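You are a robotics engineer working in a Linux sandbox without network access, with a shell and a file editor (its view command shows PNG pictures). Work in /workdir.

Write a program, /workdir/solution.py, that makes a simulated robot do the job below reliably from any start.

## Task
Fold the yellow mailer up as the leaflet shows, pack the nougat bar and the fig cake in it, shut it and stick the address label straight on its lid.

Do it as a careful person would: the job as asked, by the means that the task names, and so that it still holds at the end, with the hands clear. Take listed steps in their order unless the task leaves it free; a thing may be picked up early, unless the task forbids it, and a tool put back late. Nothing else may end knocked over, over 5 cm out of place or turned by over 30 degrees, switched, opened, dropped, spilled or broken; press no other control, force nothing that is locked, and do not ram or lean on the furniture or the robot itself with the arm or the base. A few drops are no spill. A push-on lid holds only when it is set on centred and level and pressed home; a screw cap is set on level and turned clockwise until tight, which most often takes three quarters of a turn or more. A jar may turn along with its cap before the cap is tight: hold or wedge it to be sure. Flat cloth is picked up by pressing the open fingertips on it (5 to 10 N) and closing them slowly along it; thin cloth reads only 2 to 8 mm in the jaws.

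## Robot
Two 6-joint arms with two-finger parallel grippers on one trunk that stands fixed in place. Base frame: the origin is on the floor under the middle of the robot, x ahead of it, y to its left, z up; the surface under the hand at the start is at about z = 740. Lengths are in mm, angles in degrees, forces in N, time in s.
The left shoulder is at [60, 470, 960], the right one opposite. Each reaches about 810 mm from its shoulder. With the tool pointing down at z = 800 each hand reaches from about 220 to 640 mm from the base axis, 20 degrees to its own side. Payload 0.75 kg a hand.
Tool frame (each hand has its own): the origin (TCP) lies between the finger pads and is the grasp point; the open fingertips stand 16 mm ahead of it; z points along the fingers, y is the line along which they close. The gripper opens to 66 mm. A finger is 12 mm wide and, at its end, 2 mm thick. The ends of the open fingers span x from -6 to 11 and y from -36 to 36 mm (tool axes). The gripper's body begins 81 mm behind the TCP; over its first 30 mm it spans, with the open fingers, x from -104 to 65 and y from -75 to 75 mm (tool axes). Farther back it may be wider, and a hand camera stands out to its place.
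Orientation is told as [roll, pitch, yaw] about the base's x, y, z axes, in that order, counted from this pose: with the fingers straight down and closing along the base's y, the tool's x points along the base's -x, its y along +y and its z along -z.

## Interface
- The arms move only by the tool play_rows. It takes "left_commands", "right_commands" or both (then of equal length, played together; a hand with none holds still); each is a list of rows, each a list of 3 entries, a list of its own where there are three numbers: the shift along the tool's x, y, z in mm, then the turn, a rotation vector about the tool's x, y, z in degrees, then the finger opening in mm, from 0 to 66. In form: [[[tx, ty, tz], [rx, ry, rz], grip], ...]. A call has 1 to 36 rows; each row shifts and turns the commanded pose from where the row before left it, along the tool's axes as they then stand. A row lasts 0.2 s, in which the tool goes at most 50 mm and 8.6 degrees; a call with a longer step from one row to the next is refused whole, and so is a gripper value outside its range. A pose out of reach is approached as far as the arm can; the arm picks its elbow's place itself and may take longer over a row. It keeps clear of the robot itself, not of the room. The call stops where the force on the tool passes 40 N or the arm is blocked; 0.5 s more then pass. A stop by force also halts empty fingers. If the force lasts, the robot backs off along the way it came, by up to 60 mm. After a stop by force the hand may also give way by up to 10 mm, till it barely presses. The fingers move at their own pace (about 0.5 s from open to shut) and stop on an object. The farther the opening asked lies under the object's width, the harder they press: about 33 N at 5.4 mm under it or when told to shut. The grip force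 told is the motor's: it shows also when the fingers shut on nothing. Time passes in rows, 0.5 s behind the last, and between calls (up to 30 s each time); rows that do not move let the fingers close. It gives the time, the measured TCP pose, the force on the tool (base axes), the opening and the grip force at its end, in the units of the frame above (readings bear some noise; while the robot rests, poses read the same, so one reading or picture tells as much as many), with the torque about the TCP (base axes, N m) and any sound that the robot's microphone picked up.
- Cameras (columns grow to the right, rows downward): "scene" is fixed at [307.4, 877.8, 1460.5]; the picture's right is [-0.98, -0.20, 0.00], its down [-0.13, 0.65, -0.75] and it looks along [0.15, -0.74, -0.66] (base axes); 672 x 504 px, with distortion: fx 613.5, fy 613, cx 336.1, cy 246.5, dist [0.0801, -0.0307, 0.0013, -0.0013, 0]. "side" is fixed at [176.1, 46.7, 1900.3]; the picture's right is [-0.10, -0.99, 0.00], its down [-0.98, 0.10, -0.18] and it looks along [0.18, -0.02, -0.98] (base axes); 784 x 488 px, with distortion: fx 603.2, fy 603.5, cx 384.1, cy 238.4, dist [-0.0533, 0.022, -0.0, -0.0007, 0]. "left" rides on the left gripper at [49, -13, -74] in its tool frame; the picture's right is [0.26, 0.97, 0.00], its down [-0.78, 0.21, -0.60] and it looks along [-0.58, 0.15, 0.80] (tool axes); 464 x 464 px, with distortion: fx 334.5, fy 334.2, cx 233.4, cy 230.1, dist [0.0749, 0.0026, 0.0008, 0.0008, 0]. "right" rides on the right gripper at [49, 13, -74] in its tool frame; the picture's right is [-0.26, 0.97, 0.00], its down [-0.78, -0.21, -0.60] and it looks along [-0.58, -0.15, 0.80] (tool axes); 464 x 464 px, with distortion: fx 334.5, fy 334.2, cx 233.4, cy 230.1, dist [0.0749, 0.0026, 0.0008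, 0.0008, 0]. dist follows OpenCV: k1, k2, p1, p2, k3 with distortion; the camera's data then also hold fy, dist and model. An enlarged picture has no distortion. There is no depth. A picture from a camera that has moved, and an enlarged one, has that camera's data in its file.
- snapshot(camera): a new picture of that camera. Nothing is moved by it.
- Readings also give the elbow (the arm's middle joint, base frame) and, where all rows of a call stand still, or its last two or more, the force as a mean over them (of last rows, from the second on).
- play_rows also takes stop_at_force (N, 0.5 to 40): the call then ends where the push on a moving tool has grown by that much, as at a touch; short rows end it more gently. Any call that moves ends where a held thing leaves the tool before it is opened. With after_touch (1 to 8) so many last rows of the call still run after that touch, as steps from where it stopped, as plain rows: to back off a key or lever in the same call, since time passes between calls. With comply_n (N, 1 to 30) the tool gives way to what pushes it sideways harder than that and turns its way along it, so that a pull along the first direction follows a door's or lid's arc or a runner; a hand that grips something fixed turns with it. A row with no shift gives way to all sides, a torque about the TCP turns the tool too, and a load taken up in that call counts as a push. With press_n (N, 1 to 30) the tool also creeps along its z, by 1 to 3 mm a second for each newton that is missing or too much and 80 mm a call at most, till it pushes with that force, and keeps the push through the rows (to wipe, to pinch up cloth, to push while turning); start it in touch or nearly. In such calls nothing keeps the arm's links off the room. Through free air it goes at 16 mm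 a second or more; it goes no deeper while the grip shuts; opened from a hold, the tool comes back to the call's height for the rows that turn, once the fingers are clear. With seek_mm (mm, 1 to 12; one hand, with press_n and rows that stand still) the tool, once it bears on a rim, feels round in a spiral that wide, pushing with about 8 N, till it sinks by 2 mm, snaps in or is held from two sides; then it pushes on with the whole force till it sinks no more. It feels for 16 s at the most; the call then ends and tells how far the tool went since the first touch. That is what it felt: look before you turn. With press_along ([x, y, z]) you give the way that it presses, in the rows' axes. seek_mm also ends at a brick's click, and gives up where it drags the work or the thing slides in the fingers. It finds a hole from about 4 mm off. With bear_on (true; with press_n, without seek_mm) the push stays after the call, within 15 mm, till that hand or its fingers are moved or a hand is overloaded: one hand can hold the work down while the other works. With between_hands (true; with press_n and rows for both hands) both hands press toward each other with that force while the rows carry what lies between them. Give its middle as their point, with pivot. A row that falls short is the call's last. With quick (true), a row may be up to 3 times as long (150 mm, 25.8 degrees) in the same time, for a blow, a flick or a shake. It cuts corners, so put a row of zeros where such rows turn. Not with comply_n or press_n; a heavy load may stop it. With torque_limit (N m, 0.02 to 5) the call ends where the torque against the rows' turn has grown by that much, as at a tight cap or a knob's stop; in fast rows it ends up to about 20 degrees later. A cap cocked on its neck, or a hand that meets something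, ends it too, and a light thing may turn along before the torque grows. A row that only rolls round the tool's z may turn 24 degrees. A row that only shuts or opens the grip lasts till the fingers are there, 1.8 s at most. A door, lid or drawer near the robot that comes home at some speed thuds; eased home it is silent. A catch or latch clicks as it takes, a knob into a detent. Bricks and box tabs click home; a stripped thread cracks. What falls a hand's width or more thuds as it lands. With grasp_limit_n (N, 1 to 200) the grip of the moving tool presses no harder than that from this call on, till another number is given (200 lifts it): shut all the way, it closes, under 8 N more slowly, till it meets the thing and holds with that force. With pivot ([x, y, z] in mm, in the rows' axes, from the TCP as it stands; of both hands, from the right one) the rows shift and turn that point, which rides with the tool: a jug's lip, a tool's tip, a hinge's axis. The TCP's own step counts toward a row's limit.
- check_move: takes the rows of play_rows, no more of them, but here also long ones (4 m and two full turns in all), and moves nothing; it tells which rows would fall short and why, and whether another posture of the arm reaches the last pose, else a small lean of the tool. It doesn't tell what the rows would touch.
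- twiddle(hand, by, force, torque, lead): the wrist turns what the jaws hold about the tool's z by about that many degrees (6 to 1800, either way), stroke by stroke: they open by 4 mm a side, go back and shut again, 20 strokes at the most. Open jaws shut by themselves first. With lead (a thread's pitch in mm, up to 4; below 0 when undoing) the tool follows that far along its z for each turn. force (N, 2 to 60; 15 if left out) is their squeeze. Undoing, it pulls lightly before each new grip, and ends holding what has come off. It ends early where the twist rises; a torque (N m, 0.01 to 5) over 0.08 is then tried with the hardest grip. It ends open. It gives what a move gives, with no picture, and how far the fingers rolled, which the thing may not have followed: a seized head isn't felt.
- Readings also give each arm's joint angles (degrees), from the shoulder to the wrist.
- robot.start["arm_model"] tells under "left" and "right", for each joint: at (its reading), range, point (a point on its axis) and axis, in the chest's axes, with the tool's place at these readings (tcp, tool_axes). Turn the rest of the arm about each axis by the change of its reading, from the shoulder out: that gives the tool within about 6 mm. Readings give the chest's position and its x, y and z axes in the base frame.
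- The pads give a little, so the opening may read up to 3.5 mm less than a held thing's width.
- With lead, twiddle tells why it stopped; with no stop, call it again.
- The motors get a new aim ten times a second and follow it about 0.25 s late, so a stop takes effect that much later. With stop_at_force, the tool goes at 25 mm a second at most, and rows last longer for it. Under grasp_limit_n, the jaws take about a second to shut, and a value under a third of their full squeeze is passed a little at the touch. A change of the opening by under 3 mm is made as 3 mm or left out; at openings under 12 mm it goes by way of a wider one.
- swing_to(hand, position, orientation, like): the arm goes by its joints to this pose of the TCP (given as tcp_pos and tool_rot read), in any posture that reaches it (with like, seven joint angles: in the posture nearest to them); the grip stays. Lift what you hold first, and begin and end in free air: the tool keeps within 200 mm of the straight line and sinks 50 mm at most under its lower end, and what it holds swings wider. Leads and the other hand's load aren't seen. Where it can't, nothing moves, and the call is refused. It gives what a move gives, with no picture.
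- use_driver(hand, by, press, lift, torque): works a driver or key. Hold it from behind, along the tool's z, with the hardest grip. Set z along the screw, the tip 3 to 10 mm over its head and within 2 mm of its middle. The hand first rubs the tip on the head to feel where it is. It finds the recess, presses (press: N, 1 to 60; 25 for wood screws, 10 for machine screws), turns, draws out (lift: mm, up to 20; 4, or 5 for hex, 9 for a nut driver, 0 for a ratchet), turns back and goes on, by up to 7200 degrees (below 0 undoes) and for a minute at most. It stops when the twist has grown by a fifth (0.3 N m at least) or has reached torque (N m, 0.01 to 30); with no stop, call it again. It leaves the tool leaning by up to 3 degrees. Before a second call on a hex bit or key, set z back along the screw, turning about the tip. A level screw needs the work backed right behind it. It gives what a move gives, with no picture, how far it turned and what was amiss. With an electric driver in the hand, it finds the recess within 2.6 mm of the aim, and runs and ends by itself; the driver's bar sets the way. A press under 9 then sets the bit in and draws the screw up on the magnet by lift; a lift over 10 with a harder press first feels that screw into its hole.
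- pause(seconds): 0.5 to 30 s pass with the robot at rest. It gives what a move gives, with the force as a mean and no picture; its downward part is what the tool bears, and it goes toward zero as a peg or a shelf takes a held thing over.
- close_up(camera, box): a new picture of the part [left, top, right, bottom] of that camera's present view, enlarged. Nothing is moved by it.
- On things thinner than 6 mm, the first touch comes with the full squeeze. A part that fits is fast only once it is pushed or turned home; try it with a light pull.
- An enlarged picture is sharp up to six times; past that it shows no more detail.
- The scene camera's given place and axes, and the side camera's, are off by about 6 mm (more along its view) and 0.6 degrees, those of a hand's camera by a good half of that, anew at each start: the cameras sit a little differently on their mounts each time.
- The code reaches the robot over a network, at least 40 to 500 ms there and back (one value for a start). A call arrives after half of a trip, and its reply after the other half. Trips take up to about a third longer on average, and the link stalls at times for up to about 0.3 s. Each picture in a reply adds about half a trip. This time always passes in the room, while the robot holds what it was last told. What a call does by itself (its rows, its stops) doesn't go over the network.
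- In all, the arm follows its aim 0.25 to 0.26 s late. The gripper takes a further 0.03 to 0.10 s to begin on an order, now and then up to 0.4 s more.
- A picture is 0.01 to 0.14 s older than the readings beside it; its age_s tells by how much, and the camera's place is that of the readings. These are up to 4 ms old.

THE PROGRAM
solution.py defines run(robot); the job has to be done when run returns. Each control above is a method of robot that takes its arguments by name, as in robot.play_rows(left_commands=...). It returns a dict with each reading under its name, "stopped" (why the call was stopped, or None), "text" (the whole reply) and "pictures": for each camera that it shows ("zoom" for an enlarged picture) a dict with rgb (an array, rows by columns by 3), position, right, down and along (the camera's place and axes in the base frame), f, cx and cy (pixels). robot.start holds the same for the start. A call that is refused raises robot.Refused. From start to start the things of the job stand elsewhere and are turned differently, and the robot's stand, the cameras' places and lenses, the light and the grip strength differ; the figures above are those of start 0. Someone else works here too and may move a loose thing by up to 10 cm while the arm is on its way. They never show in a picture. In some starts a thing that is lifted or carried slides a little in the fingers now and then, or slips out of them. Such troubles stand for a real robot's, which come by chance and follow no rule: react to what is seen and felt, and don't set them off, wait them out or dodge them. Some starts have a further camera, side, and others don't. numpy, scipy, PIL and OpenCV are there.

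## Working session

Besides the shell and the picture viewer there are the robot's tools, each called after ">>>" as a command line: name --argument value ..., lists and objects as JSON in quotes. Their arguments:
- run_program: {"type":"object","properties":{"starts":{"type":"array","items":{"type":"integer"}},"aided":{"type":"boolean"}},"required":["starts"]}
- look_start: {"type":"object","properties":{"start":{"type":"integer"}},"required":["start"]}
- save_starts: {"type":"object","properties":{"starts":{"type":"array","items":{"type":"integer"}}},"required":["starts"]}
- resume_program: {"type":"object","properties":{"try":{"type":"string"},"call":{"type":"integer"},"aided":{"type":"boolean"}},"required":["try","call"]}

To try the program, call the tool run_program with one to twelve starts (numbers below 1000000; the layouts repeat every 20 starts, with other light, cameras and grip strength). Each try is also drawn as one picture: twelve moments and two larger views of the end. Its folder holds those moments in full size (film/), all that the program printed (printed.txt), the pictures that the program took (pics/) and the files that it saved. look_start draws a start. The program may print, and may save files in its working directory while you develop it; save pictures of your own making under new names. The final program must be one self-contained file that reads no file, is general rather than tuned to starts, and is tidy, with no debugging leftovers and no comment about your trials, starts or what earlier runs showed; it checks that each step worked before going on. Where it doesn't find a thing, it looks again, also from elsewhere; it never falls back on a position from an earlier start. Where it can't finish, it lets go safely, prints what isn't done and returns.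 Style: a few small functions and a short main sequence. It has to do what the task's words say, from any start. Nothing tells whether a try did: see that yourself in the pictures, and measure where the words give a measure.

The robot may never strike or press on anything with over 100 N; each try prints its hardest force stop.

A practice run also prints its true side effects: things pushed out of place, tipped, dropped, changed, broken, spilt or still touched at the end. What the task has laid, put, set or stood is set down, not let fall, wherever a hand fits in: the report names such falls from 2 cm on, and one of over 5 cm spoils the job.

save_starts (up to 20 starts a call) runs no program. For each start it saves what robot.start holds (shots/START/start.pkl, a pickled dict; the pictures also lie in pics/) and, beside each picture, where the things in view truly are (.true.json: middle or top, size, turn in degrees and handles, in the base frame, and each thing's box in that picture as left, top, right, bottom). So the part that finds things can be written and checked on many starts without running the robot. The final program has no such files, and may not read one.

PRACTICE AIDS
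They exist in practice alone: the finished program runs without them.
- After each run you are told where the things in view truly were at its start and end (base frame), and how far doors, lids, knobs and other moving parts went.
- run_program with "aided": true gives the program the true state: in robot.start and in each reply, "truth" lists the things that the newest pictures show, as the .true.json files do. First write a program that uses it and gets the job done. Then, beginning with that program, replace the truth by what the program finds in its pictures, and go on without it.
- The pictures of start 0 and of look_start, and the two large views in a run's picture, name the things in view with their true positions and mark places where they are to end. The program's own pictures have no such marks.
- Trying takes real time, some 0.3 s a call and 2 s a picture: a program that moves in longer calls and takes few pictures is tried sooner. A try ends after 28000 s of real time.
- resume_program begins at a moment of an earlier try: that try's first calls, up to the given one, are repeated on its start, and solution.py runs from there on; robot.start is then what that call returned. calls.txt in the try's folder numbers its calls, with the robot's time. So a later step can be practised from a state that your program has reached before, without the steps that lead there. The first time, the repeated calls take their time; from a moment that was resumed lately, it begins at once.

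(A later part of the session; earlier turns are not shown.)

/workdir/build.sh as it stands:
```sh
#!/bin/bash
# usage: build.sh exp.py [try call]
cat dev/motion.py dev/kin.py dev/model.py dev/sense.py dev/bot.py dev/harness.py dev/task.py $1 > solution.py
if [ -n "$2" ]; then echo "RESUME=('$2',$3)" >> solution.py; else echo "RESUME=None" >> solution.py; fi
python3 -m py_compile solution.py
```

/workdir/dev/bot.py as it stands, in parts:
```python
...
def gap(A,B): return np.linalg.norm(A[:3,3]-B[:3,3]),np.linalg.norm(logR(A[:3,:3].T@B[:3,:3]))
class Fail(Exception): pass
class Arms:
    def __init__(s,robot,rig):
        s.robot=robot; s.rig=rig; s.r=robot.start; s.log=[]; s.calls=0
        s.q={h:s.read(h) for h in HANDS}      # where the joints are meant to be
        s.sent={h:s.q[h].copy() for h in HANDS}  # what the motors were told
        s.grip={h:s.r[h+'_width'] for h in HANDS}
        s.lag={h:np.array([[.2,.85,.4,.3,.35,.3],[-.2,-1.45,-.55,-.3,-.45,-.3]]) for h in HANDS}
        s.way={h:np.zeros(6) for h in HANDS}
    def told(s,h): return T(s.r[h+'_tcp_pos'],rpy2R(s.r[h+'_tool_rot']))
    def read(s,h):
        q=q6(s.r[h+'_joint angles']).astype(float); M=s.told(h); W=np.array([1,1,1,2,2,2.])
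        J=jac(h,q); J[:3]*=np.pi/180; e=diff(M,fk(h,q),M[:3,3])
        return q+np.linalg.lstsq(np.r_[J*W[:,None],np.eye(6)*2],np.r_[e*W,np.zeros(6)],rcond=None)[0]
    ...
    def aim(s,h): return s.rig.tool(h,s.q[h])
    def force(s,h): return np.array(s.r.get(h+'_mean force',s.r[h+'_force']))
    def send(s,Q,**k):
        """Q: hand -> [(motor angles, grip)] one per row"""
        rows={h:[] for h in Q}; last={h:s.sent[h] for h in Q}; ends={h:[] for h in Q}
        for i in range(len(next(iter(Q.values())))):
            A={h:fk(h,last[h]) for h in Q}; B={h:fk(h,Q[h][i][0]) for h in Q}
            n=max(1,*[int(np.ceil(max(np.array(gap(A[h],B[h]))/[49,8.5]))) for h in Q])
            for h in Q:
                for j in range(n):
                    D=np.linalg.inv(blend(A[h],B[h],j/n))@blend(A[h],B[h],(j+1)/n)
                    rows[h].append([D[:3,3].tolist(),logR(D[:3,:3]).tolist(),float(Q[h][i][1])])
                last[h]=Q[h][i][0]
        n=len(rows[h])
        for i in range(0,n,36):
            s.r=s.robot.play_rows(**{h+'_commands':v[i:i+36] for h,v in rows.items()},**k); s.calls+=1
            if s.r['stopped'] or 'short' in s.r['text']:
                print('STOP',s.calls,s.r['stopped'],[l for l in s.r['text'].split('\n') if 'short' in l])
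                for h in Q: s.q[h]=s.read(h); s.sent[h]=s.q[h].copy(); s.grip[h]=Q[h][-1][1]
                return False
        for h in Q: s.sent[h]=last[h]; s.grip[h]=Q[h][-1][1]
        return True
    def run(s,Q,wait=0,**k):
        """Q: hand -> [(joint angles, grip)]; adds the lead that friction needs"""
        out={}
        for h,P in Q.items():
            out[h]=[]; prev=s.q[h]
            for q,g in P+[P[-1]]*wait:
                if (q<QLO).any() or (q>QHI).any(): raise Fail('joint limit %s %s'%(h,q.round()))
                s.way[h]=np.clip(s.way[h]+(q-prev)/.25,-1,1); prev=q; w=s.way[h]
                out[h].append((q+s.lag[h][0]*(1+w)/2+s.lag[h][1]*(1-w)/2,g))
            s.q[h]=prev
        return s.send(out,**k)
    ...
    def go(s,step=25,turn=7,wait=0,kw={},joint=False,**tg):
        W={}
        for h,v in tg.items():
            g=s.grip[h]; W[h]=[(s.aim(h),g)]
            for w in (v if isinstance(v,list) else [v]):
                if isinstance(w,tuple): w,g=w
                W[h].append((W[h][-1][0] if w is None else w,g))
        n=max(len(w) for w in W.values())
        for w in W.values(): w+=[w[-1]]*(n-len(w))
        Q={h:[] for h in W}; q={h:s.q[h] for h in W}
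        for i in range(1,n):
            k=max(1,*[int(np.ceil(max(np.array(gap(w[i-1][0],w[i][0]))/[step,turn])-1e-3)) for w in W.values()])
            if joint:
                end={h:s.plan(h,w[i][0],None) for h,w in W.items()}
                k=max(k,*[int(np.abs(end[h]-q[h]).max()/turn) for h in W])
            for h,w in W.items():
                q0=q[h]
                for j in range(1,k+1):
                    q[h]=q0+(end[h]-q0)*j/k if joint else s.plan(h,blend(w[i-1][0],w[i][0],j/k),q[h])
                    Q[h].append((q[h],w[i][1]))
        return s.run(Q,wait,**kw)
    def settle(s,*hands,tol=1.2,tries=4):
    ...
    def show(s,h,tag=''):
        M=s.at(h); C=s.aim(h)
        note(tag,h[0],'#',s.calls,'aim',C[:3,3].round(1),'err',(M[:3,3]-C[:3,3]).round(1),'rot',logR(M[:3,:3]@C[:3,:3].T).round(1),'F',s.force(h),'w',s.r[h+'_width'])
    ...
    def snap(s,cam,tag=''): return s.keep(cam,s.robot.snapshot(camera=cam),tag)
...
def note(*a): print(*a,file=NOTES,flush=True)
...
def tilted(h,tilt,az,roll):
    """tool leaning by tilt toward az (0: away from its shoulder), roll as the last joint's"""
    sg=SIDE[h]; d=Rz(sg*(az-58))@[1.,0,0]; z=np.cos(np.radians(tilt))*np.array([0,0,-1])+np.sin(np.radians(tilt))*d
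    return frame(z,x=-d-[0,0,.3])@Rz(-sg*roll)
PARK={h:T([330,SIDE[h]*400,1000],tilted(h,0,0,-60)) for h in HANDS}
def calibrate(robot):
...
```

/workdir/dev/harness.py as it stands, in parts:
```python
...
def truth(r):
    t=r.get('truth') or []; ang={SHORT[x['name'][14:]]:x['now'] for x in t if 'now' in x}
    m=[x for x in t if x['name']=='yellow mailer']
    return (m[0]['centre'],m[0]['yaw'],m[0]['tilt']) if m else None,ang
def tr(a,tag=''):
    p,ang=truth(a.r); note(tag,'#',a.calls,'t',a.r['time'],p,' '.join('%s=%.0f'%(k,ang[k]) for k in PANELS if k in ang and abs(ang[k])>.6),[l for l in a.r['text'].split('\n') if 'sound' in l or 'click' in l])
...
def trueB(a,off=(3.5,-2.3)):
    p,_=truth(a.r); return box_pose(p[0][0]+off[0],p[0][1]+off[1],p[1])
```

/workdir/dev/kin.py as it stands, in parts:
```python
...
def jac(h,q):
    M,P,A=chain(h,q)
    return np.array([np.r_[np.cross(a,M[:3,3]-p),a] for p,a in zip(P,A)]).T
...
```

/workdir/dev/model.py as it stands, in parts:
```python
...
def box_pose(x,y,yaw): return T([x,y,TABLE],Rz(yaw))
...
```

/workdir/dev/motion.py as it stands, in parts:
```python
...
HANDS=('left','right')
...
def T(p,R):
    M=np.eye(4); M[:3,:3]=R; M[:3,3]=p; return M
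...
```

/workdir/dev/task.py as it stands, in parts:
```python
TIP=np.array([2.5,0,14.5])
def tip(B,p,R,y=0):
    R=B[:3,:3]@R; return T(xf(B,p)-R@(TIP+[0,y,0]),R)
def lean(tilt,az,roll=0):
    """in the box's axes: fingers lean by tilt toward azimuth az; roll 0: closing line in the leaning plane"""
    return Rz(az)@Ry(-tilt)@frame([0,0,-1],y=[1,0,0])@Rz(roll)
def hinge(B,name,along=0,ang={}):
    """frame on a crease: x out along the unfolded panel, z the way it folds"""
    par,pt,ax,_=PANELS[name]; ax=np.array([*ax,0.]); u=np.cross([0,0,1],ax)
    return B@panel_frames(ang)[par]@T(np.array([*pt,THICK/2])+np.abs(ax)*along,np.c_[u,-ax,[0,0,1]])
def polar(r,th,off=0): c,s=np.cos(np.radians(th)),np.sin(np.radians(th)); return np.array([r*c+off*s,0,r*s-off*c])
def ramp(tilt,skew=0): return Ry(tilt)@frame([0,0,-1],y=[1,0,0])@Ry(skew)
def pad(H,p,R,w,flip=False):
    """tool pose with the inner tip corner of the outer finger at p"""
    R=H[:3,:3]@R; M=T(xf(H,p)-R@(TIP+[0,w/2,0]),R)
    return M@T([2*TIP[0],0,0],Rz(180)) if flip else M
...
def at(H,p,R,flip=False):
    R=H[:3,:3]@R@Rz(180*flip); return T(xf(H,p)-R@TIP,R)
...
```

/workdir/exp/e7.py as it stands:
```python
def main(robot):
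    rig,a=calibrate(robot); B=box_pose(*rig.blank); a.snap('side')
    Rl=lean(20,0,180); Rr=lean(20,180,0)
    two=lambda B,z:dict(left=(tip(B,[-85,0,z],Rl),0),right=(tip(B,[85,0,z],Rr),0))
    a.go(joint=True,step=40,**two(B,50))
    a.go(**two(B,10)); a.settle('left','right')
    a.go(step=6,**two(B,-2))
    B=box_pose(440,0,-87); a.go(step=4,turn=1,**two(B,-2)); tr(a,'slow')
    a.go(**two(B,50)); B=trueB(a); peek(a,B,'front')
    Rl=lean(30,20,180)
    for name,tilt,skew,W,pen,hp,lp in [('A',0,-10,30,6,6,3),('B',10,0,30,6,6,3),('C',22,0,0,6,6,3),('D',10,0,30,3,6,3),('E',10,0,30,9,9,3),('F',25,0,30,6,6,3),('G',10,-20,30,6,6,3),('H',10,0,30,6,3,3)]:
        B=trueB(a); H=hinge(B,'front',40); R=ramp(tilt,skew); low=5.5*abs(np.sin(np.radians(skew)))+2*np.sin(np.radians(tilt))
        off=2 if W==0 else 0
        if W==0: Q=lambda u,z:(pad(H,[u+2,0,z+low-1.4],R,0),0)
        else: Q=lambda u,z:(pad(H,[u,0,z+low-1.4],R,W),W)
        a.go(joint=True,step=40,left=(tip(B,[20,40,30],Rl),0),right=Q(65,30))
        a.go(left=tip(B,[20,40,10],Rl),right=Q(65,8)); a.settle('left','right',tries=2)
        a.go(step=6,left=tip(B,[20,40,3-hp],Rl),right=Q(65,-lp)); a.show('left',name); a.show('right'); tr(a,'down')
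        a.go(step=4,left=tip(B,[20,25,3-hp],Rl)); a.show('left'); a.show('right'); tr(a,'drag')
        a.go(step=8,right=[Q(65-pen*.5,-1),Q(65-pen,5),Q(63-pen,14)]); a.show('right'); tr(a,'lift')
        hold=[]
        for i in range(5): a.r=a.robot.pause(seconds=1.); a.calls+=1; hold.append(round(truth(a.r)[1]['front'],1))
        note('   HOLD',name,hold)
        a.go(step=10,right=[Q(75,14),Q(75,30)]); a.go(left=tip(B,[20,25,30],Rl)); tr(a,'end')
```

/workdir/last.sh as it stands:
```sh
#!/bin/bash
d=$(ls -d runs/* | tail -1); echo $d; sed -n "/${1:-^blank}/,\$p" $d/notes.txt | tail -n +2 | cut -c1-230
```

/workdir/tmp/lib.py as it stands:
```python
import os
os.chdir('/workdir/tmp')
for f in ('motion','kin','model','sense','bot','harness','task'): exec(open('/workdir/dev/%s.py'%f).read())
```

```bash
cd /workdir && cat > exp/e9.py <<'E'
KP=np.array([1.5,4.6,4,.18,.65,.18])
def main(robot):
    rig,a=calibrate(robot); B=box_pose(*rig.blank); a.snap('side'); D=[]
    for h,p,R in (('left',[420,275,740],tilted('left',0,0,-30)),('right',[480,-205,740],tilted('right',20,0,-30)),('left',[420,-10,742.8],tilted('left',22,0,-30))):
        P=lambda z:(T(np.array(p)+[0,0,z]-R@TIP,R),0)
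        a.go(joint=True,step=40,**{h:P(50)}); a.go(**{h:P(10)}); a.go(step=4,wait=3,**{h:P(0)}); s0=a.sent[h].copy(); M0=a.at(h)
        for F in ([0,0,0],[0,0,-5],[0,0,-10],[0,0,-20],[6,0,-20],[-6,0,-20],[0,0,-20],[0,6,-20],[0,-6,-20],[0,0,-20],[0,0,-10],[4,0,-10],[8,0,-10],[12,0,-10],[16,0,-10],[0,0,-10]):
            J=jac(h,a.q[h])[:3]/1000; t=s0+J.T@F/KP
            if not a.send({h:[(t,0)]*6}): break
            note(h[0],F,'moved',(a.at(h)[:3,3]-M0[:3,3]).round(1),'F',a.force(h),np.array(a.r[h+'_moment'])*10,'dq',(t-a.read(h))*10,truth(a.r)[0][0] if p[2]>741 else '')
            D.append((h,F,t,a.read(h),a.force(h),a.r[h+'_moment']))
        a.go(**{h:P(60)}); a.go(joint=True,step=40,**{h:PARK[h]})
    pickle.dump(D,open('D.pkl','wb'))
E
./build.sh exp/e9.py 007_start11 38
```

```text
(no output)
```

>>> resume_program --try "007_start11" --call 38 --aided true

```text
start 11: the program ran to its end; ended at 169 s after 50 calls; force stops 3, the hardest at 47 N; side effects: none; picture: runs/018_start11/film.png
truly, at the start (base frame, mm): yellow mailer middle [333.0, -6.0, 741.0], turned -96.0 degrees; nougat bar middle [501.0, 412.0, 748.0], turned 69.0 degrees; yellow mailer inside top [337.0, -7.0, 743.0], turned -96.0 degrees; fig cake middle [291.0, 330.0, 749.0], turned 147.0 degrees; address label middle [477.0, -396.0, 816.0], turned -68.0 degrees; yellow mailer left inner wall middle [353.0, 186.0, 741.0], turned to 0.0 degrees (shut 90.0, open 0.0); yellow mailer left wall top middle [349.0, 154.0, 741.0], turned to 0.0 degrees (shut 90.0, open 0.0); yellow mailer left outer wall middle [346.0, 121.0, 741.0], turned to -0.0 degrees (shut 90.0, open 0.0); yellow mailer left back ear middle [432.0, 105.0, 741.0], turned to 0.0 degrees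 (shut 90.0, open 0.0); yellow mailer right outer wall middle [319.0, -134.0, 741.0], turned to -0.0 degrees (shut 90.0, open 0.0); yellow mailer right wall top middle [316.0, -166.0, 741.0], turned to 0.0 degrees (shut 90.0, open 0.0); yellow mailer right back ear middle [407.0, -136.0, 741.0], turned to 0.0 degrees (shut 90.0, open 0.0); yellow mailer left front ear middle [258.0, 123.0, 741.0], turned to -0.0 degrees (shut 90.0, open 0.0); yellow mailer right inner wall middle [313.0, -198.0, 741.0], turned to 0.0 degrees (shut 90.0, open 0.0); yellow mailer right front ear middle [233.0, -118.0, 741.0], turned to -0.0 degrees (shut 90.0, open 0.0); yellow mailer back wall middle [421.0, -16.0, 741.0], turned to -0.0 degrees (shut 90.0, open 0.0)
truly, at the end (base frame, mm): yellow mailer middle [332.0, -7.0, 742.0], turned -96.0 degrees; nougat bar middle [501.0, 412.0, 748.0], turned 69.0 degrees; yellow mailer inside top [336.0, -7.0, 743.0], turned -96.0 degrees; fig cake middle [291.0, 330.0, 749.0], turned 147.0 degrees; address label middle [477.0, -396.0, 816.0], turned -68.0 degrees; label feeder middle [530.0, -375.0, 777.0], turned -68.0 degrees; yellow mailer right inner wall middle [313.0, -199.0, 742.0], turned to -0.0 degrees (shut 90.0, open 0.0); yellow mailer left inner wall middle [352.0, 185.0, 742.0], turned to -0.0 degrees (shut 90.0, open 0.0); yellow mailer right wall top middle [316.0, -167.0, 742.0], turned to -0.0 degrees (shut 90.0, open 0.0); yellow mailer left wall top middle [349.0, 153.0, 742.0], turned to -0.0 degrees (shut 90.0, open 0.0); yellow mailer right outer wall middle [319.0, -134.0, 742.0], turned to 0.0 degrees (shut 90.0, open 0.0); yellow mailer right back ear middle [407.0, -136.0, 742.0], turned to 0.1 degrees (shut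 90.0, open 0.0); yellow mailer left outer wall middle [345.0, 120.0, 742.0], turned to 0.0 degrees (shut 90.0, open 0.0); yellow mailer left front ear middle [258.0, 122.0, 741.0], turned to -0.0 degrees (shut 90.0, open 0.0); yellow mailer right front ear middle [233.0, -119.0, 742.0], turned to 0.0 degrees (shut 90.0, open 0.0); yellow mailer left back ear middle [431.0, 105.0, 742.0], turned to 0.1 degrees (shut 90.0, open 0.0)
truly, parts that move: yellow mailer left inner wall turns from 90 (shut) to 0 (open) degrees: 0 at the start, 0 to 0 on the way, -0 at the end; yellow mailer left wall top turns from 90 (shut) to 0 (open) degrees: 0 at the start, 0 to 0 on the way, -0 at the end; yellow mailer left outer wall turns from 90 (shut) to 0 (open) degrees: -0 at the start, -0 to -0 on the way, 0 at the end; yellow mailer left back ear turns from 90 (shut) to 0 (open) degrees: 0 at the start, 0 to 0.1 on the way, 0.1 at the end; yellow mailer right outer wall turns from 90 (shut) to 0 (open) degrees: -0 at the start, -0 to -0 on the way, 0 at the end; yellow mailer right wall top turns from 90 (shut) to 0 (open) degrees: 0 at the start, 0 to 0 on the way, -0 at the end; yellow mailer right back ear turns from 90 (shut) to 0 (open) degrees: 0 at the start, 0 to 0.1 on the way, 0.1 at the end; yellow mailer left front ear turns from 90 (shut) to 0 (open) degrees: -0 at the start, -0 to -0 on the way, -0 at the end
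STOP 55 stopped in row 3 (left hand): the force on the tool passed its limit at 40 N (the readings are from after the stop); the commanded pose is now the measured one []
STOP 73 stopped in row 3 (right hand): the force on the tool passed its limit at 47 N (the readings are from after the stop); the commanded pose is now the measured one []
STOP 86 stopped in row 4 (left hand): the force on the tool passed its limit at 40 N (the readings are from after the stop); the commanded pose is now the measured one []
```

```bash
cd /workdir && ./last.sh | cut -c1-170 | tr -s ' '; head -c 700 runs/018*/printed.txt
```

```text
runs/018_start11
l [0, 0, 0] moved [-0. -0. -0.1] F [ 0.3 0.4 10. ] [1.4 1.8 1.2] dq [-1.5 6.9 6.5 -0.9 -5.4 -1. ] 
l [0, 0, -5] moved [-0. 0.2 0. ] F [ 1.9 -0.1 14.7] [ 0.6 -0.2 0.6] dq [-0.7 13. 6.1 -1.1 -1.6 2.1] 
l [0, 0, -10] moved [0. 0.2 0. ] F [ 6.8 -2.4 17.8] [2.3 2. 0.6] dq [-0.7 17.5 8.1 1.1 -1.2 2. ] 
l [0, 0, -20] moved [-0. 0.3 0.1] F [ 7.5 -2.8 25.7] [ 3.5 1.5 -0.2] dq [-0.4 26.9 12.1 4.5 -0.7 1.8] 
l [6, 0, -20] moved [ 0. 0.2 -0.2] F [-9.8 -2.6 29.2] [2.3 4.2 3.2] dq [ -9.9 24.6 5.7 -15.3 -14.1 -2.9] 
l [-6, 0, -20] moved [-0.4 0.8 0.5] F [21.6 -0.9 19. ] [ 1.9 -2.9 -1. ] dq [13.1 30.7 15.6 12.8 15.5 8.2] 
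l [0, 0, -20] moved [-0.4 0.7 0.2] F [ 6.9 -2.2 25. ] [2.2 1.6 1.7] dq [ 1.6 28.2 9.7 -1.3 1.3 -0.1] 
l [0, 6, -20] moved [-1. 0.5 0.1] F [ 4.9 -18.1 21.3] [-3.9 2.4 3. ] dq [-18.1 29.7 12.3 -23.9 11.3 -0.3] 
l [0, -6, -20] moved [0. 1. 0.4] F [ 2.7 16.5 28.6] [ 3.4 -5.1 -2.2] dq [21.7 28.3 3.8 20. -4.3 8.8] 
l [0, 0, -20] moved [-0.6 0.7 0.3] F [ 0.9 1.3 20.9] [-1.8 -3. 1. ] dq [ 2.4 29.7 7. -4. 5.3 4.3] 
l [0, 0, -10] moved [-0.6 0.5 0.2] F [-1.2 1.3 15.4] [-0.6 -0.9 1.3] dq [ 1. 19.3 4.9 -4.2 1.8 3.8] 
l [4, 0, -10] moved [-0.5 0.4 -0. ] F [-12.2 1.4 18.4] [-1.3 -0.7 1.8] dq [ -6.6 17.3 1.6 -13.5 -8.4 -2.1] 
l [8, 0, -10] moved [-0.2 -0.1 -0.1] F [-20.7 -0.7 20.5] [-1. 4.7 1.2] dq [-15.5 15.3 -1.5 -19.4 -18.1 2.7] 
r [0, 0, 0] moved [ 0.1 -0. 0. ] F [-14.8 -9.6 18.5] [-2.6 -1.1 -1.2] dq [ -0.4 11.4 0.4 -5. -13.1 0.4] 
r [0, 0, -5] moved [ 0.1 -0.1 -0.1] F [-9.3 -7.3 24.2] [-2.6 4.1 -0.7] dq [ -0.9 16.8 3.3 -10.1 -9.1 1.2] 
r [0, 0, -10] moved [ 0. -0. 0.] F [-9.8 -5.5 25.3] [-1.2 -1. -1.8] dq [ -1.6 22.6 6.1 -14.9 -5.4 -0.2] 
r [0, 0, -20] moved [-0.3 -0. -0. ] F [-4.1 -0.1 31.6] [-0.4 -2. -2.1] dq [ -2.6 33.4 12.6 -24.2 0.6 8.3] 
r [6, 0, -20] moved [-0. 0.2 -0.3] F [-15.7 -0.4 34.3] [-1.8 3.9 -1.2] dq [-14.7 30.9 7.3 -22.7 -15.2 3.3] 
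r [-6, 0, -20] moved [-0.7 -0. 0.2] F [ 7.9 -0.5 29. ] [-1.3 -7.1 -0.4] dq [ 6.3 36.5 18.1 -11.4 17.8 5.9] 
r [0, 0, -20] moved [-0.6 0.2 -0. ] F [-2.5 -0.6 30.6] [-2.3 1.3 0.6] dq [ -4.6 33.6 13.1 -15.4 0.4 5.2] 
r [0, 6, -20] moved [-0.3 -0. 0.1] F [ -6.4 -15.9 32.2] [-4.7 -2.1 0.5] dq [15.9 31.8 10.4 -2.9 -4. 8.2] 
r [0, -6, -20] moved [-0.7 0.4 -0.2] F [-4.4 11.9 31.7] [ 1.5 -0.9 -1.2] dq [-25. 34.8 17.1 -27. 2.9 -2. ] 
r [0, 0, -20] moved [-0.6 0.2 -0.1] F [-2.1 -0.7 31.5] [-3. 0.8 1.5] dq [ -5.4 33.6 13.4 -11.4 0.5 4.1] 
r [0, 0, -10] moved [-0.4 0.2 -0. ] F [-8.2 -5.7 25. ] [-2.6 -0.2 0.5] dq [-2.9 22.6 6.6 -9.4 -6.1 3.3] 
r [4, 0, -10] moved [-0.1 0.2 -0.2] F [-17.8 -7.2 28.5] [-2.3 4.5 -0.7] dq [-10.3 20.9 2.9 -11. -16.5 -2.6] 
l [0, 0, 0] moved [ 0.2 -0.3 -0. ] F [-7.8 11. 15.5] [3.4 1.6 0.1] dq [ 1.1 10.3 1.2 2.1 -3.3 -4.5] [335.0, -10.0, 742.0]
l [0, 0, -5] moved [ 0.5 -0.5 0.1] F [-4.1 6.7 18.5] [-0.9 0.1 0.7] dq [ 0.9 16.9 4.7 3.7 3.9 -5.6] [335.0, -11.0, 742.0]
l [0, 0, -10] moved [ 0.3 -0.3 0.1] F [ 3.2 -3.3 21.6] [2.4 0.6 0.4] dq [ 1.2 23.8 8. 3.2 9.5 -4.6] [335.0, -11.0, 742.0]
l [0, 0, -20] moved [-0.4 0.7 0.1] F [ 3.4 -3. 25.6] [-5.3 -3.1 0.2] dq [ 1.4 36.9 17. 3.1 14.5 -3.7] [335.0, -10.0, 742.0]
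l [6, 0, -20] moved [0.3 0.7 0.1] F [-7.3 -7.1 28.9] [0.1 4. 2. ] dq [-19.9 34.7 15.3 -14.8 4.4 -5.1] [335.0, -9.0, 742.0]
l [-6, 0, -20] moved [-1.6 1.4 0.2] F [19.2 -5.7 29.7] [-2.6 -5.9 -0.9] dq [24.5 39.1 19.4 13.5 20.4 9.3] [333.0, -9.0, 742.0]
l [0, 0, -20] moved [-1.9 1. 0.1] F [ 11.5 -14.4 30.6] [1.3 1.9 1.5] dq [ 1.7 38.3 14.2 -2.9 14.5 -2.6] [333.0, -9.0, 742.0]
STOP 55 stopped in row 3 (left hand): the force on the tool passed its limit at 40 N (the readings are from after the stop); the commanded pose is now the measured one []
STOP 73 stopped in row 3 (right hand): the force on the tool passed its limit at 47 N (the readings are from after the stop); the commanded pose is now the measured one []
STOP 86 stopped in row 4 (left hand): the force on the tool passed its limit at 40 N (the readings are from after the stop); the commanded pose is now the measured one []
```

```bash
cd /workdir && cat > tmp/stiff2.py <<'E'
exec(open('/workdir/tmp/lib.py').read())
D=pickle.load(open('/workdir/runs/018_start11/D.pkl','rb'))
np.set_printoptions(precision=2,suppress=True)
grp=np.cumsum([np.all(np.array(d[1])==0) for d in D])-1
Js=[]
for d in D:
    J=jac(d[0],d[3]); J[:3]/=1000; Js.append(J)
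dq=np.array([d[2]-d[3] for d in D]); W=np.array([np.r_[d[4],d[5]] for d in D])
tau=np.array([J.T@w for J,w in zip(Js,W)]); G=np.eye(3)[grp]
for j in range(6):
    A=np.c_[dq[:,j],G]; c=np.linalg.lstsq(A,tau[:,j],rcond=None)[0]; print(j+1,c,np.std(A@c-tau[:,j]).round(2),tau[:,j].std().round(2))
for name,inv in (('pos',lambda J:np.linalg.pinv(J[:3].T)),('pos3',lambda J:np.c_[np.linalg.inv(J[:3,:3].T),np.zeros((3,3))]),('full',lambda J:np.linalg.inv(J.T)[:3])):
    A=np.concatenate([np.c_[inv(J)*d,np.kron(g,np.eye(3))] for d,J,g in zip(dq,Js,G)]); b=W[:,:3].ravel()
    c=np.linalg.lstsq(A,b,rcond=1e-6)[0]; print(name,c[:6],c[6:],np.std(A@c-b).round(2))
E
python3 tmp/stiff2.py
```

```text
1 [-2.79 -0.28 -0.64 -0.07] 0.3 2.94
2 [-4.15  0.69 -0.84 -3.29] 1.15 4.49
3 [-7.86  1.19  3.24 -0.13] 1.48 4.84
4 [-1.01 -0.4  -0.92  0.03] 0.21 1.02
5 [-2.15 -0.4  -0.43 -0.42] 0.72 2.26
6 [-0.25  0.14  0.1  -0.01] 0.1 0.14
pos [-2.57 -3.55 -6.03 -2.18 -2.88 -0.  ] [ 1.05  0.5   1.06 -4.57 -5.65  7.34 -1.96  2.71  9.67] 2.34
pos3 [-2.88 -3.1  -6.25 -0.   -0.    0.  ] [-1.88  1.61  5.4  -9.8  -7.79 12.92 -3.7   5.03 12.7 ] 3.14
full [-2.7  -1.95 -4.08  0.32  0.11  0.13] [ -1.9    1.71  10.07 -11.72  -9.19  15.76  -5.83   7.67  13.86] 3.14
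```

```bash
cd /workdir && python3 - <<'E'
s=open('dev/bot.py').read()
s=s.replace("        s.way={h:np.zeros(6) for h in HANDS}\n","        s.way={h:np.zeros(6) for h in HANDS}; s.load={h:np.zeros(3) for h in HANDS}\n")
s=s.replace("for q,g in P+[P[-1]]*wait:","for q,g,F in P+[P[-1]]*wait:")
s=s.replace("out[h].append((q+s.lag[h][0]*(1+w)/2+s.lag[h][1]*(1-w)/2,g))","out[h].append((q+s.lag[h][0]*(1+w)/2+s.lag[h][1]*(1-w)/2+jac(h,q)[:3].T@F/1000/KP,g)); s.load[h]=F")
s=s.replace("""g=s.grip[h]; W[h]=[(s.aim(h),g)]""","""g=s.grip[h]; W[h]=[(s.aim(h),g,s.load[h])]""")
s=s.replace("""                if isinstance(w,tuple): w,g=w
                W[h].append((W[h][-1][0] if w is None else w,g))""","""                F=np.zeros(3)
                if isinstance(w,tuple):
                    if len(w)>2: F=np.array(w[2],float)
                    w,g=w[:2]
                W[h].append((W[h][-1][0] if w is None else w,g,F))""")
s=s.replace("[step,turn])-1e-3)) for w in W.values()])","[step,turn])-1e-3)) for w in W.values()],*[int(np.linalg.norm(w[i][2]-w[i-1][2])/6+.99) for w in W.values()])")
s=s.replace("Q[h].append((q[h],w[i][1]))","Q[h].append((q[h],w[i][1],w[i-1][2]+(w[i][2]-w[i-1][2])*j/k))")
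s=s.replace("s.sent[h]=s.q[h].copy(); s.grip[h]=Q[h][-1][1]\n","s.sent[h]=s.q[h].copy(); s.grip[h]=Q[h][-1][1]; s.load[h]=np.zeros(3)\n")
s=s.replace("class Fail(","KP=np.array([2.8,3.6,6.5,1.,2.2,.25])\nclass Fail(")
open('dev/bot.py','w').write(s)
s=open('exp/e7.py').read()
s=s[:s.index("    Rl=lean(30,20,180)")]
s+='''    Rl=lean(35,15,180); W=30; Z=np.array([0,0,1.])
    for name,tilt,N,hp in [('B',20,8,15),('E',10,13,20)]:
        B=trueB(a); H=hinge(B,'front',35); R=ramp(tilt,-10); low=1+2*np.sin(np.radians(tilt)); u=H[:3,0]
        Q=lambda u,z,F=0*Z:(pad(H,[u,0,z+low-1.4],R,W),W,F)
        P=lambda r,th,off=0,N=0,Tn=0:(pad(H,polar(r,th,off),R,W),W,H[:3,:3]@polar(-N,th,-Tn))
        a.go(joint=True,step=40,left=(tip(B,[30,0,30],Rl),0),right=Q(65,30))
        a.go(left=tip(B,[30,0,10],Rl),right=Q(65,8)); a.settle('left','right',tries=2)
        a.go(step=4,left=[tip(B,[30,0,3],Rl),(None,0,-hp*Z)],right=Q(65,0,-2*Z)); a.show('left',name); a.show('right'); tr(a,'down')
        a.go(step=3,left=[(None,0,-hp*Z+u*6),(tip(B,[30,-9,3],Rl),0,-hp*Z+u*6)]); a.show('left'); a.show('right'); tr(a,'drag')
        H=H@T([5.5,0,0],np.eye(3))
        a.go(right=Q(59.5,0,-N*u-Z)); a.show('right'); tr(a,'load')
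        for ths in ((2,5),(7,10),(15,20),(25,30),(35,40),(45,50),(55,60)):
            a.go(step=8,wait=2,right=[P(59.5,t,0,N,3) for t in ths]); a.show('right'); tr(a,ths)
            if truth(a.r)[1]['front']<1: break
        a.go(step=8,right=[P(72,55),P(72,30)]); tr(a,'rel')
        if truth(a.r)[1]['front']>12: break
        a.go(step=10,right=Q(75,30)); a.go(left=tip(B,[30,-9,30],Rl)); tr(a,'end')
    else: return
    a.go(step=6,right=[P(70,5),P(56,7)]); tr(a,'under')
    a.go(step=6,wait=2,right=[P(56-t/6,t) for t in (20,30,40,50,60)]); tr(a,60); a.show('right')
    for th in (75,90,105,120):
        a.go(step=6,wait=2,right=[P(47,t,1.4) for t in (th-15,th)]); tr(a,th); a.show('right')
        a.go(step=6,right=[P(47,t,1.4) for t in (th-20,th-45)]); tr(a,'rel')
    a.r=a.robot.pause(seconds=20); tr(a,'later')
'''
open('exp/e10.py','w').write(s)
E
./build.sh exp/e10.py 015_start11 48
```

```text
(no output)
```

>>> resume_program --try "015_start11" --call 48 --aided true

```text
start 11: the program ran to its end; ended at 184 s after 38 calls; force stops 0; side effects: sweets box is still touched; sweets box front is still touched; picture: runs/019_start11/film.png
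truly, at the start (base frame, mm): yellow mailer middle [333.0, -6.0, 741.0], turned -96.0 degrees; nougat bar middle [501.0, 412.0, 748.0], turned 69.0 degrees; yellow mailer inside top [337.0, -7.0, 743.0], turned -96.0 degrees; fig cake middle [291.0, 330.0, 749.0], turned 147.0 degrees; address label middle [477.0, -396.0, 816.0], turned -68.0 degrees; yellow mailer left inner wall middle [353.0, 186.0, 741.0], turned to 0.0 degrees (shut 90.0, open 0.0); yellow mailer left wall top middle [349.0, 154.0, 741.0], turned to 0.0 degrees (shut 90.0, open 0.0); yellow mailer left outer wall middle [346.0, 121.0, 741.0], turned to -0.0 degrees (shut 90.0, open 0.0); yellow mailer left back ear middle [432.0, 105.0, 741.0], turned to 0.0 degrees (shut 90.0, open 0.0); yellow mailer right outer wall middle [319.0, -134.0, 741.0], turned to -0.0 degrees (shut 90.0, open 0.0); yellow mailer right wall top middle [316.0, -166.0, 741.0], turned to 0.0 degrees (shut 90.0, open 0.0); yellow mailer right back ear middle [407.0, -136.0, 741.0], turned to 0.0 degrees (shut 90.0, open 0.0); yellow mailer left front ear middle [258.0, 123.0, 741.0], turned to -0.0 degrees (shut 90.0, open 0.0); yellow mailer right inner wall middle [313.0, -198.0, 741.0], turned to 0.0 degrees (shut 90.0, open 0.0); yellow mailer right front ear middle [233.0, -118.0, 741.0], turned to -0.0 degrees (shut 90.0, open 0.0); yellow mailer back wall middle [421.0, -16.0, 741.0], turned to -0.0 degrees (shut 90.0, open 0.0)
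truly, at the end (base frame, mm): yellow mailer middle [411.0, 6.0, 741.0], turned -90.0 degrees; nougat bar middle [501.0, 412.0, 748.0], turned 69.0 degrees; yellow mailer inside top [415.0, 6.0, 743.0], turned -90.0 degrees; fig cake middle [291.0, 330.0, 749.0], turned 147.0 degrees; address label middle [477.0, -396.0, 816.0], turned -68.0 degrees; yellow mailer front wall middle [347.0, 6.0, 770.0], turned to 80.3 degrees (shut 90.0, open 0.0); yellow mailer right front ear middle [348.0, -115.0, 769.0], turned to 0.0 degrees (shut 90.0, open 0.0); yellow mailer back wall middle [500.0, 6.0, 741.0], turned to 0.0 degrees (shut 90.0, open 0.0); yellow mailer right outer wall middle [411.0, -122.0, 742.0], turned to 0.0 degrees (shut 90.0, open 0.0); yellow mailer right back ear middle [498.0, -115.0, 742.0], turned to 0.0 degrees (shut 90.0, open 0.0); yellow mailer right wall top middle [411.0, -155.0, 742.0], turned to -0.0 degrees (shut 90.0, open 0.0); yellow mailer left outer wall middle [411.0, 134.0, 742.0], turned to 0.1 degrees (shut 90.0, open 0.0); yellow mailer left front ear middle [347.0, 127.0, 769.0], turned to 0.0 degrees (shut 90.0, open 0.0); yellow mailer left back ear middle [498.0, 127.0, 742.0], turned to 0.0 degrees (shut 90.0, open 0.0); yellow mailer right inner wall middle [411.0, -187.0, 742.0], turned to -0.0 degrees (shut 90.0, open 0.0); yellow mailer lid middle [587.0, 6.0, 742.0], turned to 0.0 degrees (shut 90.0, open 0.0)
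truly, parts that move: yellow mailer left inner wall turns from 90 (shut) to 0 (open) degrees: 0 at the start, 0 to 0 on the way, -0 at the end; yellow mailer left wall top turns from 90 (shut) to 0 (open) degrees: 0 at the start, 0 to 0 on the way, 0 at the end; yellow mailer left outer wall turns from 90 (shut) to 0 (open) degrees: -0 at the start, -0 to 0.2 on the way, 0.1 at the end; yellow mailer left back ear turns from 90 (shut) to 0 (open) degrees: 0 at the start, 0 to 0 on the way, 0 at the end; yellow mailer right outer wall turns from 90 (shut) to 0 (open) degrees: -0 at the start, -0 to -0 on the way, 0 at the end; yellow mailer right wall top turns from 90 (shut) to 0 (open) degrees: 0 at the start, 0 to 0 on the way, -0 at the end; yellow mailer right back ear turns from 90 (shut) to 0 (open) degrees: 0 at the start, 0 to 0 on the way, 0 at the end; yellow mailer left front ear turns from 90 (shut) to 0 (open) degrees: -0 at the start, -0 to -0 on the way, 0 at the end
STOP 84 None ['right hand out of reach, approached as far as the arm can: row 7 (row 7: the arm would meet the other arm; short by 4.0 mm and 0.0 degrees)']
```

```bash
cd /workdir && ./last.sh | cut -c1-130 | sed 's/rot \[[^]]*\]//' | tr -s ' '; head -c 700 runs/019*/printed.txt
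```

```text
runs/019_start11
slow # 46 t 95.7 ([425.0, 0.0, 741.0], -91.0, 0) []
 # 48 t 97.0 ([425.0, 0.0, 742.0], -91.0, 0) []
B l # 53 aim [428.4 -23.6 754.9] err [ 0.8 -0.5 -0. ] F [-6. 11.2 26.7] w 0.0
 r # 53 aim [313. -35.3 760.6] err [ 2.2 -2.7 0.2] F [-3.5 -6.1 12.1] w 30.3
down # 53 t 108.2 ([425.0, -1.0, 741.0], -91.0, 0) []
 l # 54 aim [419.4 -23.5 754.9] err [3.1 1. 0.4] F [16.3 -9. 9. ] w 0.0
 r # 54 aim [313. -35.3 760.6] err [ 1.8 -2.5 0.3] F [-6.2 -7. 16. ] w 30.3
drag # 54 t 109.7 ([420.0, 0.0, 741.0], -90.0, 0) []
 r # 55 aim [313. -35.3 760.6] err [ 2.3 -2.4 0.4] F [-15.9 -12.2 12.2] w 30.9
load # 55 t 110.8 ([420.0, 0.0, 741.0], -90.0, 0) []
 r # 56 aim [313.2 -35.3 765.5] err [ 2.2 -2.5 -0.4] F [-7.8 1.5 -8.1] w 30.9
(2, 5) # 56 t 112.2 ([420.0, 0.0, 741.0], -90.0, 0) front=4 []
 r # 57 aim [313.9 -35.4 770.7] err [13.4 -7.5 2.8] F [-4.9 1.1 -7.8] w 29.9
(7, 10) # 57 t 113.7 ([420.0, 0.0, 741.0], -90.0, 0) []
rel # 58 t 116.5 ([419.0, 0.0, 741.0], -90.0, 0) []
end # 60 t 118.8 ([412.0, 3.0, 742.0], -91.0, 0) []
E l # 65 aim [415.4 -20.6 754.9] err [-0.3 0.5 0.2] F [-9.6 12.1 28.6] w 0.0
 r # 65 aim [303.1 -32.4 758.4] err [-0.8 -2.7 0.2] F [ -6.1 -12.9 15.6] w 30.3
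down # 65 t 124.7 ([413.0, 2.0, 741.0], -91.0, 0) []
 l # 66 aim [406.4 -20.5 754.9] err [3.6 1.9 0.1] F [14.7 -9. 14.1] w 0.0
 r # 66 aim [303.1 -32.4 758.4] err [-0.9 -2.6 0.3] F [ -7. -13.2 17.8] w 30.3
drag # 66 t 126.2 ([408.0, 3.0, 741.0], -91.0, 0) []
 r # 67 aim [303.1 -32.4 758.4] err [ 3.4 -2.4 0.6] F [-14.4 -5.9 11. ] w 32.0
load # 67 t 127.4 ([408.0, 3.0, 741.0], -91.0, 0) []
 r # 68 aim [303.3 -32.4 763.7] err [ 3.1 -2.5 -0.5] F [-10. 2. -7.9] w 31.6
(2, 5) # 68 t 128.9 ([408.0, 3.0, 741.0], -91.0, 0) front=4 []
 r # 69 aim [304. -32.4 768.8] err [ 2.8 -2.5 -1.6] F [-9.9 1.8 -8.2] w 31.3
(7, 10) # 69 t 130.4 ([408.0, 3.0, 741.0], -91.0, 0) front=8 []
 r # 70 aim [306.7 -32.5 778.8] err [ 1.8 -2.1 -6.1] F [-11.9 2.4 -8.6] w 32.0
(15, 20) # 70 t 131.9 ([408.0, 3.0, 741.0], -91.0, 0) front=14 []
 r # 71 aim [311.1 -32.5 788.2] err [ 0.2 -2.2 -6. ] F [-14.5 -0.1 -6.9] w 32.0
(25, 30) # 71 t 133.3 ([408.0, 3.0, 741.0], -91.0, 0) front=24 []
 r # 72 aim [317. -32.6 796.7] err [-0.6 -2.2 -5.6] F [-15.3 -1.2 -3.5] w 32.0
(35, 40) # 72 t 134.8 ([408.0, 3.0, 741.0], -91.0, 0) front=34 []
 r # 73 aim [324.4 -32.8 804.1] err [-0.5 -2.2 -3.2] F [-13.9 -2.6 -0.7] w 31.6
(45, 50) # 73 t 136.2 ([408.0, 3.0, 741.0], -91.0, 0) front=46 []
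 r # 74 aim [332.9 -32.9 810. ] err [ 1.5 -2. -0.6] F [-14.7 -7.3 6.1] w 31.6
(55, 60) # 74 t 137.7 ([408.0, 3.0, 741.0], -91.0, 0) front=59 []
rel # 75 t 139.8 ([408.0, 3.0, 741.0], -91.0, 0) front=27 []
under # 76 t 142.3 ([408.0, 3.0, 741.0], -91.0, 0) front=19 []
60 # 77 t 145.5 ([408.0, 3.0, 741.0], -91.0, 0) front=56 []
 r # 77 aim [339.6 -33. 798.3] err [-5.6 1.2 -3.9] F [-7.5 -4.8 -3.1] w 30.6
75 # 78 t 147.4 ([408.0, 3.0, 741.0], -91.0, 0) front=70 []
 r # 78 aim [349.1 -33.2 803.5] err [-3.6 1.1 -2.3] F [-10.3 -11.3 0. ] w 30.6
rel # 79 t 149.4 ([407.0, 3.0, 741.0], -91.0, 0) front=40 []
90 # 80 t 152.3 ([407.0, 3.0, 741.0], -91.0, 0) front=81 []
 r # 80 aim [361.2 -33.4 805.5] err [-5.8 0.9 -3.1] F [-12.9 -12.7 2.1] w 30.3
rel # 81 t 154.3 ([407.0, 3.0, 741.0], -91.0, 0) front=52 []
105 # 82 t 157.2 ([410.0, 5.0, 741.0], -90.0, 0) front=82 []
 r # 82 aim [373.4 -33.6 804.3] err [-14.2 3.7 -4. ] F [-23.1 -19.6 5. ] w 28.9
rel # 83 t 159.2 ([410.0, 5.0, 741.0], -90.0, 0) front=59 []
120 # 84 t 161.3 ([410.0, 6.0, 741.0], -90.0, 0) front=82 []
 r # 84 aim [359.7 -29.8 800.7] err [0. 0. 0.] F [-22.5 -19.9 6.8] w 28.9
rel # 85 t 163.2 ([412.0, 7.0, 741.0], -90.0, 0) front=80 []
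later # 85 t 183.8 ([411.0, 6.0, 741.0], -90.0, 0) front=80 []
STOP 84 None ['right hand out of reach, approached as far as the arm can: row 7 (row 7: the arm would meet the other arm; short by 4.0 mm and 0.0 degrees)']
```

```bash
cd /workdir
python3 - <<'E'
s=open('exp/e10.py').read()
s=s[:s.index("    a.go(step=6,right=[P(70,5)")]
s+='''    def watch(tag,ts=(.5,1,3)):
        o=[truth(a.r)[1]['front']]
        for t in ts: a.r=a.robot.pause(seconds=t); a.calls+=1; o.append(truth(a.r)[1]['front'])
        note('  WATCH',tag,o,truth(a.r)[0])
    watch('first',(.5,1,3,10))
    a.go(left=tip(B,[30,-9,30],Rl)); a.go(left=tip(B,[-55,15,30],Rl)); a.go(step=5,left=[tip(B,[-55,15,3],Rl),(None,0,-20*Z)])
    R=ramp(25,-15)
    S=lambda r,th,Tn=0:(pad(H,polar(r,th,1.4+4),R,0),0,H[:3,:3]@polar(0,th,-Tn))
    for th,hold in ((75,0),(90,0),(105,0),(105,0),(105,15),(120,0),(135,0),(150,0),(165,0)):
        now=truth(a.r)[1]['front']
        a.go(step=10,right=[S(78,max(now-12,8))]+[S(r,t,4) for r,t in zip(np.maximum(48,np.linspace(62,20,10)),np.linspace(max(now-12,8),th,10))],wait=2); a.show('right',th)
        watch('held',(hold,) if hold else ())
        now=truth(a.r)[1]['front']
        a.go(step=12,right=[S(50,now-25),S(62,now-45),S(80,max(now-55,15))]); watch('free',(1,5))
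'''
open('exp/e11.py','w').write(s)
E
./build.sh exp/e11.py 019_start11 75
```

```text
(no output)
```

>>> resume_program --try "019_start11" --call 75 --aided true

```text
start 11: the program ran to its end; ended at 271 s after 44 calls; force stops 9, the hardest at 55 N; side effects: sweets box is still touched; picture: runs/020_start11/film.png
truly, at the start (base frame, mm): yellow mailer middle [333.0, -6.0, 741.0], turned -96.0 degrees; nougat bar middle [501.0, 412.0, 748.0], turned 69.0 degrees; yellow mailer inside top [337.0, -7.0, 743.0], turned -96.0 degrees; fig cake middle [291.0, 330.0, 749.0], turned 147.0 degrees; address label middle [477.0, -396.0, 816.0], turned -68.0 degrees; yellow mailer left inner wall middle [353.0, 186.0, 741.0], turned to 0.0 degrees (shut 90.0, open 0.0); yellow mailer left wall top middle [349.0, 154.0, 741.0], turned to 0.0 degrees (shut 90.0, open 0.0); yellow mailer left outer wall middle [346.0, 121.0, 741.0], turned to -0.0 degrees (shut 90.0, open 0.0); yellow mailer left back ear middle [432.0, 105.0, 741.0], turned to 0.0 degrees (shut 90.0, open 0.0); yellow mailer right outer wall middle [319.0, -134.0, 741.0], turned to -0.0 degrees (shut 90.0, open 0.0); yellow mailer right wall top middle [316.0, -166.0, 741.0], turned to 0.0 degrees (shut 90.0, open 0.0); yellow mailer right back ear middle [407.0, -136.0, 741.0], turned to 0.0 degrees (shut 90.0, open 0.0); yellow mailer left front ear middle [258.0, 123.0, 741.0], turned to -0.0 degrees (shut 90.0, open 0.0); yellow mailer right inner wall middle [313.0, -198.0, 741.0], turned to 0.0 degrees (shut 90.0, open 0.0); yellow mailer right front ear middle [233.0, -118.0, 741.0], turned to -0.0 degrees (shut 90.0, open 0.0); yellow mailer back wall middle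 [421.0, -16.0, 741.0], turned to -0.0 degrees (shut 90.0, open 0.0)
truly, at the end (base frame, mm): yellow mailer middle [410.0, 4.0, 742.0], turned -88.0 degrees; nougat bar middle [501.0, 412.0, 748.0], turned 69.0 degrees; yellow mailer inside top [414.0, 4.0, 743.0], turned -88.0 degrees; fig cake middle [291.0, 330.0, 749.0], turned 147.0 degrees; address label middle [477.0, -396.0, 816.0], turned -68.0 degrees; yellow mailer front wall middle [322.0, 1.0, 748.0], turned to 13.7 degrees (shut 90.0, open 0.0); yellow mailer left outer wall middle [406.0, 132.0, 742.0], turned to 0.0 degrees (shut 90.0, open 0.0); yellow mailer left back ear middle [493.0, 128.0, 742.0], turned to 0.1 degrees (shut 90.0, open 0.0); yellow mailer back wall middle [498.0, 7.0, 741.0], turned to -0.0 degrees (shut 90.0, open 0.0); yellow mailer left wall top middle [404.0, 165.0, 742.0], turned to -0.0 degrees (shut 90.0, open 0.0); yellow mailer right front ear middle [327.0, -120.0, 748.0], turned to 0.0 degrees (shut 90.0, open 0.0); yellow mailer left front ear middle [319.0, 122.0, 748.0], turned to 0.0 degrees (shut 90.0, open 0.0); yellow mailer left inner wall middle [403.0, 197.0, 742.0], turned to -0.0 degrees (shut 90.0, open 0.0); yellow mailer left lid wing middle [583.0, 118.0, 742.0], turned to 0.0 degrees (shut 90.0, open 0.0); yellow mailer lid middle [585.0, 10.0, 742.0], turned to 0.0 degrees (shut 90.0, open 0.0); yellow mailer right outer wall middle [414.0, -124.0, 742.0], turned to 0.1 degrees (shut 90.0, open 0.0)
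truly, parts that move: yellow mailer left inner wall turns from 90 (shut) to 0 (open) degrees: 0 at the start, 0 to 0 on the way, -0 at the end; yellow mailer left wall top turns from 90 (shut) to 0 (open) degrees: 0 at the start, 0 to 0 on the way, -0 at the end; yellow mailer left outer wall turns from 90 (shut) to 0 (open) degrees: -0 at the start, -0 to 0.1 on the way, 0 at the end; yellow mailer left back ear turns from 90 (shut) to 0 (open) degrees: 0 at the start, 0 to 0.1 on the way, 0.1 at the end; yellow mailer right outer wall turns from 90 (shut) to 0 (open) degrees: -0 at the start, -0 to 0.1 on the way, 0.1 at the end; yellow mailer right wall top turns from 90 (shut) to 0 (open) degrees: 0 at the start, 0 to 0 on the way, -0 at the end; yellow mailer right back ear turns from 90 (shut) to 0 (open) degrees: 0 at the start, 0 to 0 on the way, 0 at the end; yellow mailer left front ear turns from 90 (shut) to 0 (open) degrees: -0 at the start, -0 to -0 on the way, 0 at the end
88 stopped in row 5 (right hand): the force on the tool passed its limit at 47 N (the readings are from after the stop); the commanded pose is now the measured one []
STOP 91 None ["right hand out of reach, approached as far as the arm can: row 2 (row 2: the arm would meet the robot's body; short by 9.0 mm and 1.0 degrees)"]
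STOP 92 stopped in row 4 (right hand): the force on the tool passed its limit at 54 N (the readings are from after the stop); the commanded pose is now the measured one []
STOP 95 None ["right hand out of reach, approached as far as the arm can: row 2 (row 2: the arm would meet the robot's body; short by 8.0 mm and 1.0 degrees)"]
STOP 96 stopped in row 4 (right hand): the force on the tool passed its limit at 47 N (the readings are from after the stop); the commanded pose is now the measured one []
STOP 99 None ["right hand out of reach, approached as far as the arm can: row 2 (row 2: the arm would meet the robot's body; short by 7.0 mm and 1.0 degrees)"]
STOP 101 stopped in row 5 (right hand): the force on the tool passed its limit at 54 N (the readings are from after the stop); the commanded pose is now the measured one []
STOP 104 None ["right hand out of reach, approached as far as the arm can: row 2 (row 2: the arm would meet the robot's body; short by 7.0 mm and 1.0 degrees)"]
STOP 105 stopped in row 5 (right hand): the force on the tool passed its limit at 46 N (the readings are from after the stop); the commanded pose is now the measured one []
STOP 108 None ["right hand out of reach, approached as far as the arm can: row 2 (row 2: the arm would meet the robot's body; short by 9.0 mm and 1.0 degrees)"]
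STOP 109 stopped in row 5 (right hand): the force on the tool passed its limit at 49 N (the readings are from after the stop); the commanded pose is now the measured one []
STOP 112 None ["right hand out of reach, approached as far as the arm can: row 2 (row 2: the arm would meet the robot's body; short by 9.0 mm and 1.0 degrees)"]
STOP 113 stopped in row 4 (right hand): the force on the tool passed its limit at 55 N (the readings are from after the stop); the commanded pose is now the measured one []
STOP 116 None ["right hand out of reach, approached as far as the arm can: row 2 (row 2: the arm would meet the robot's body; short by 7.0 mm and 1.0 degrees)"]
STOP 117 stopped in row 4 (right hand): the force on the tool passed its limit at 49 N (the readings are from after the stop); the commanded pose is now the measured one []
```

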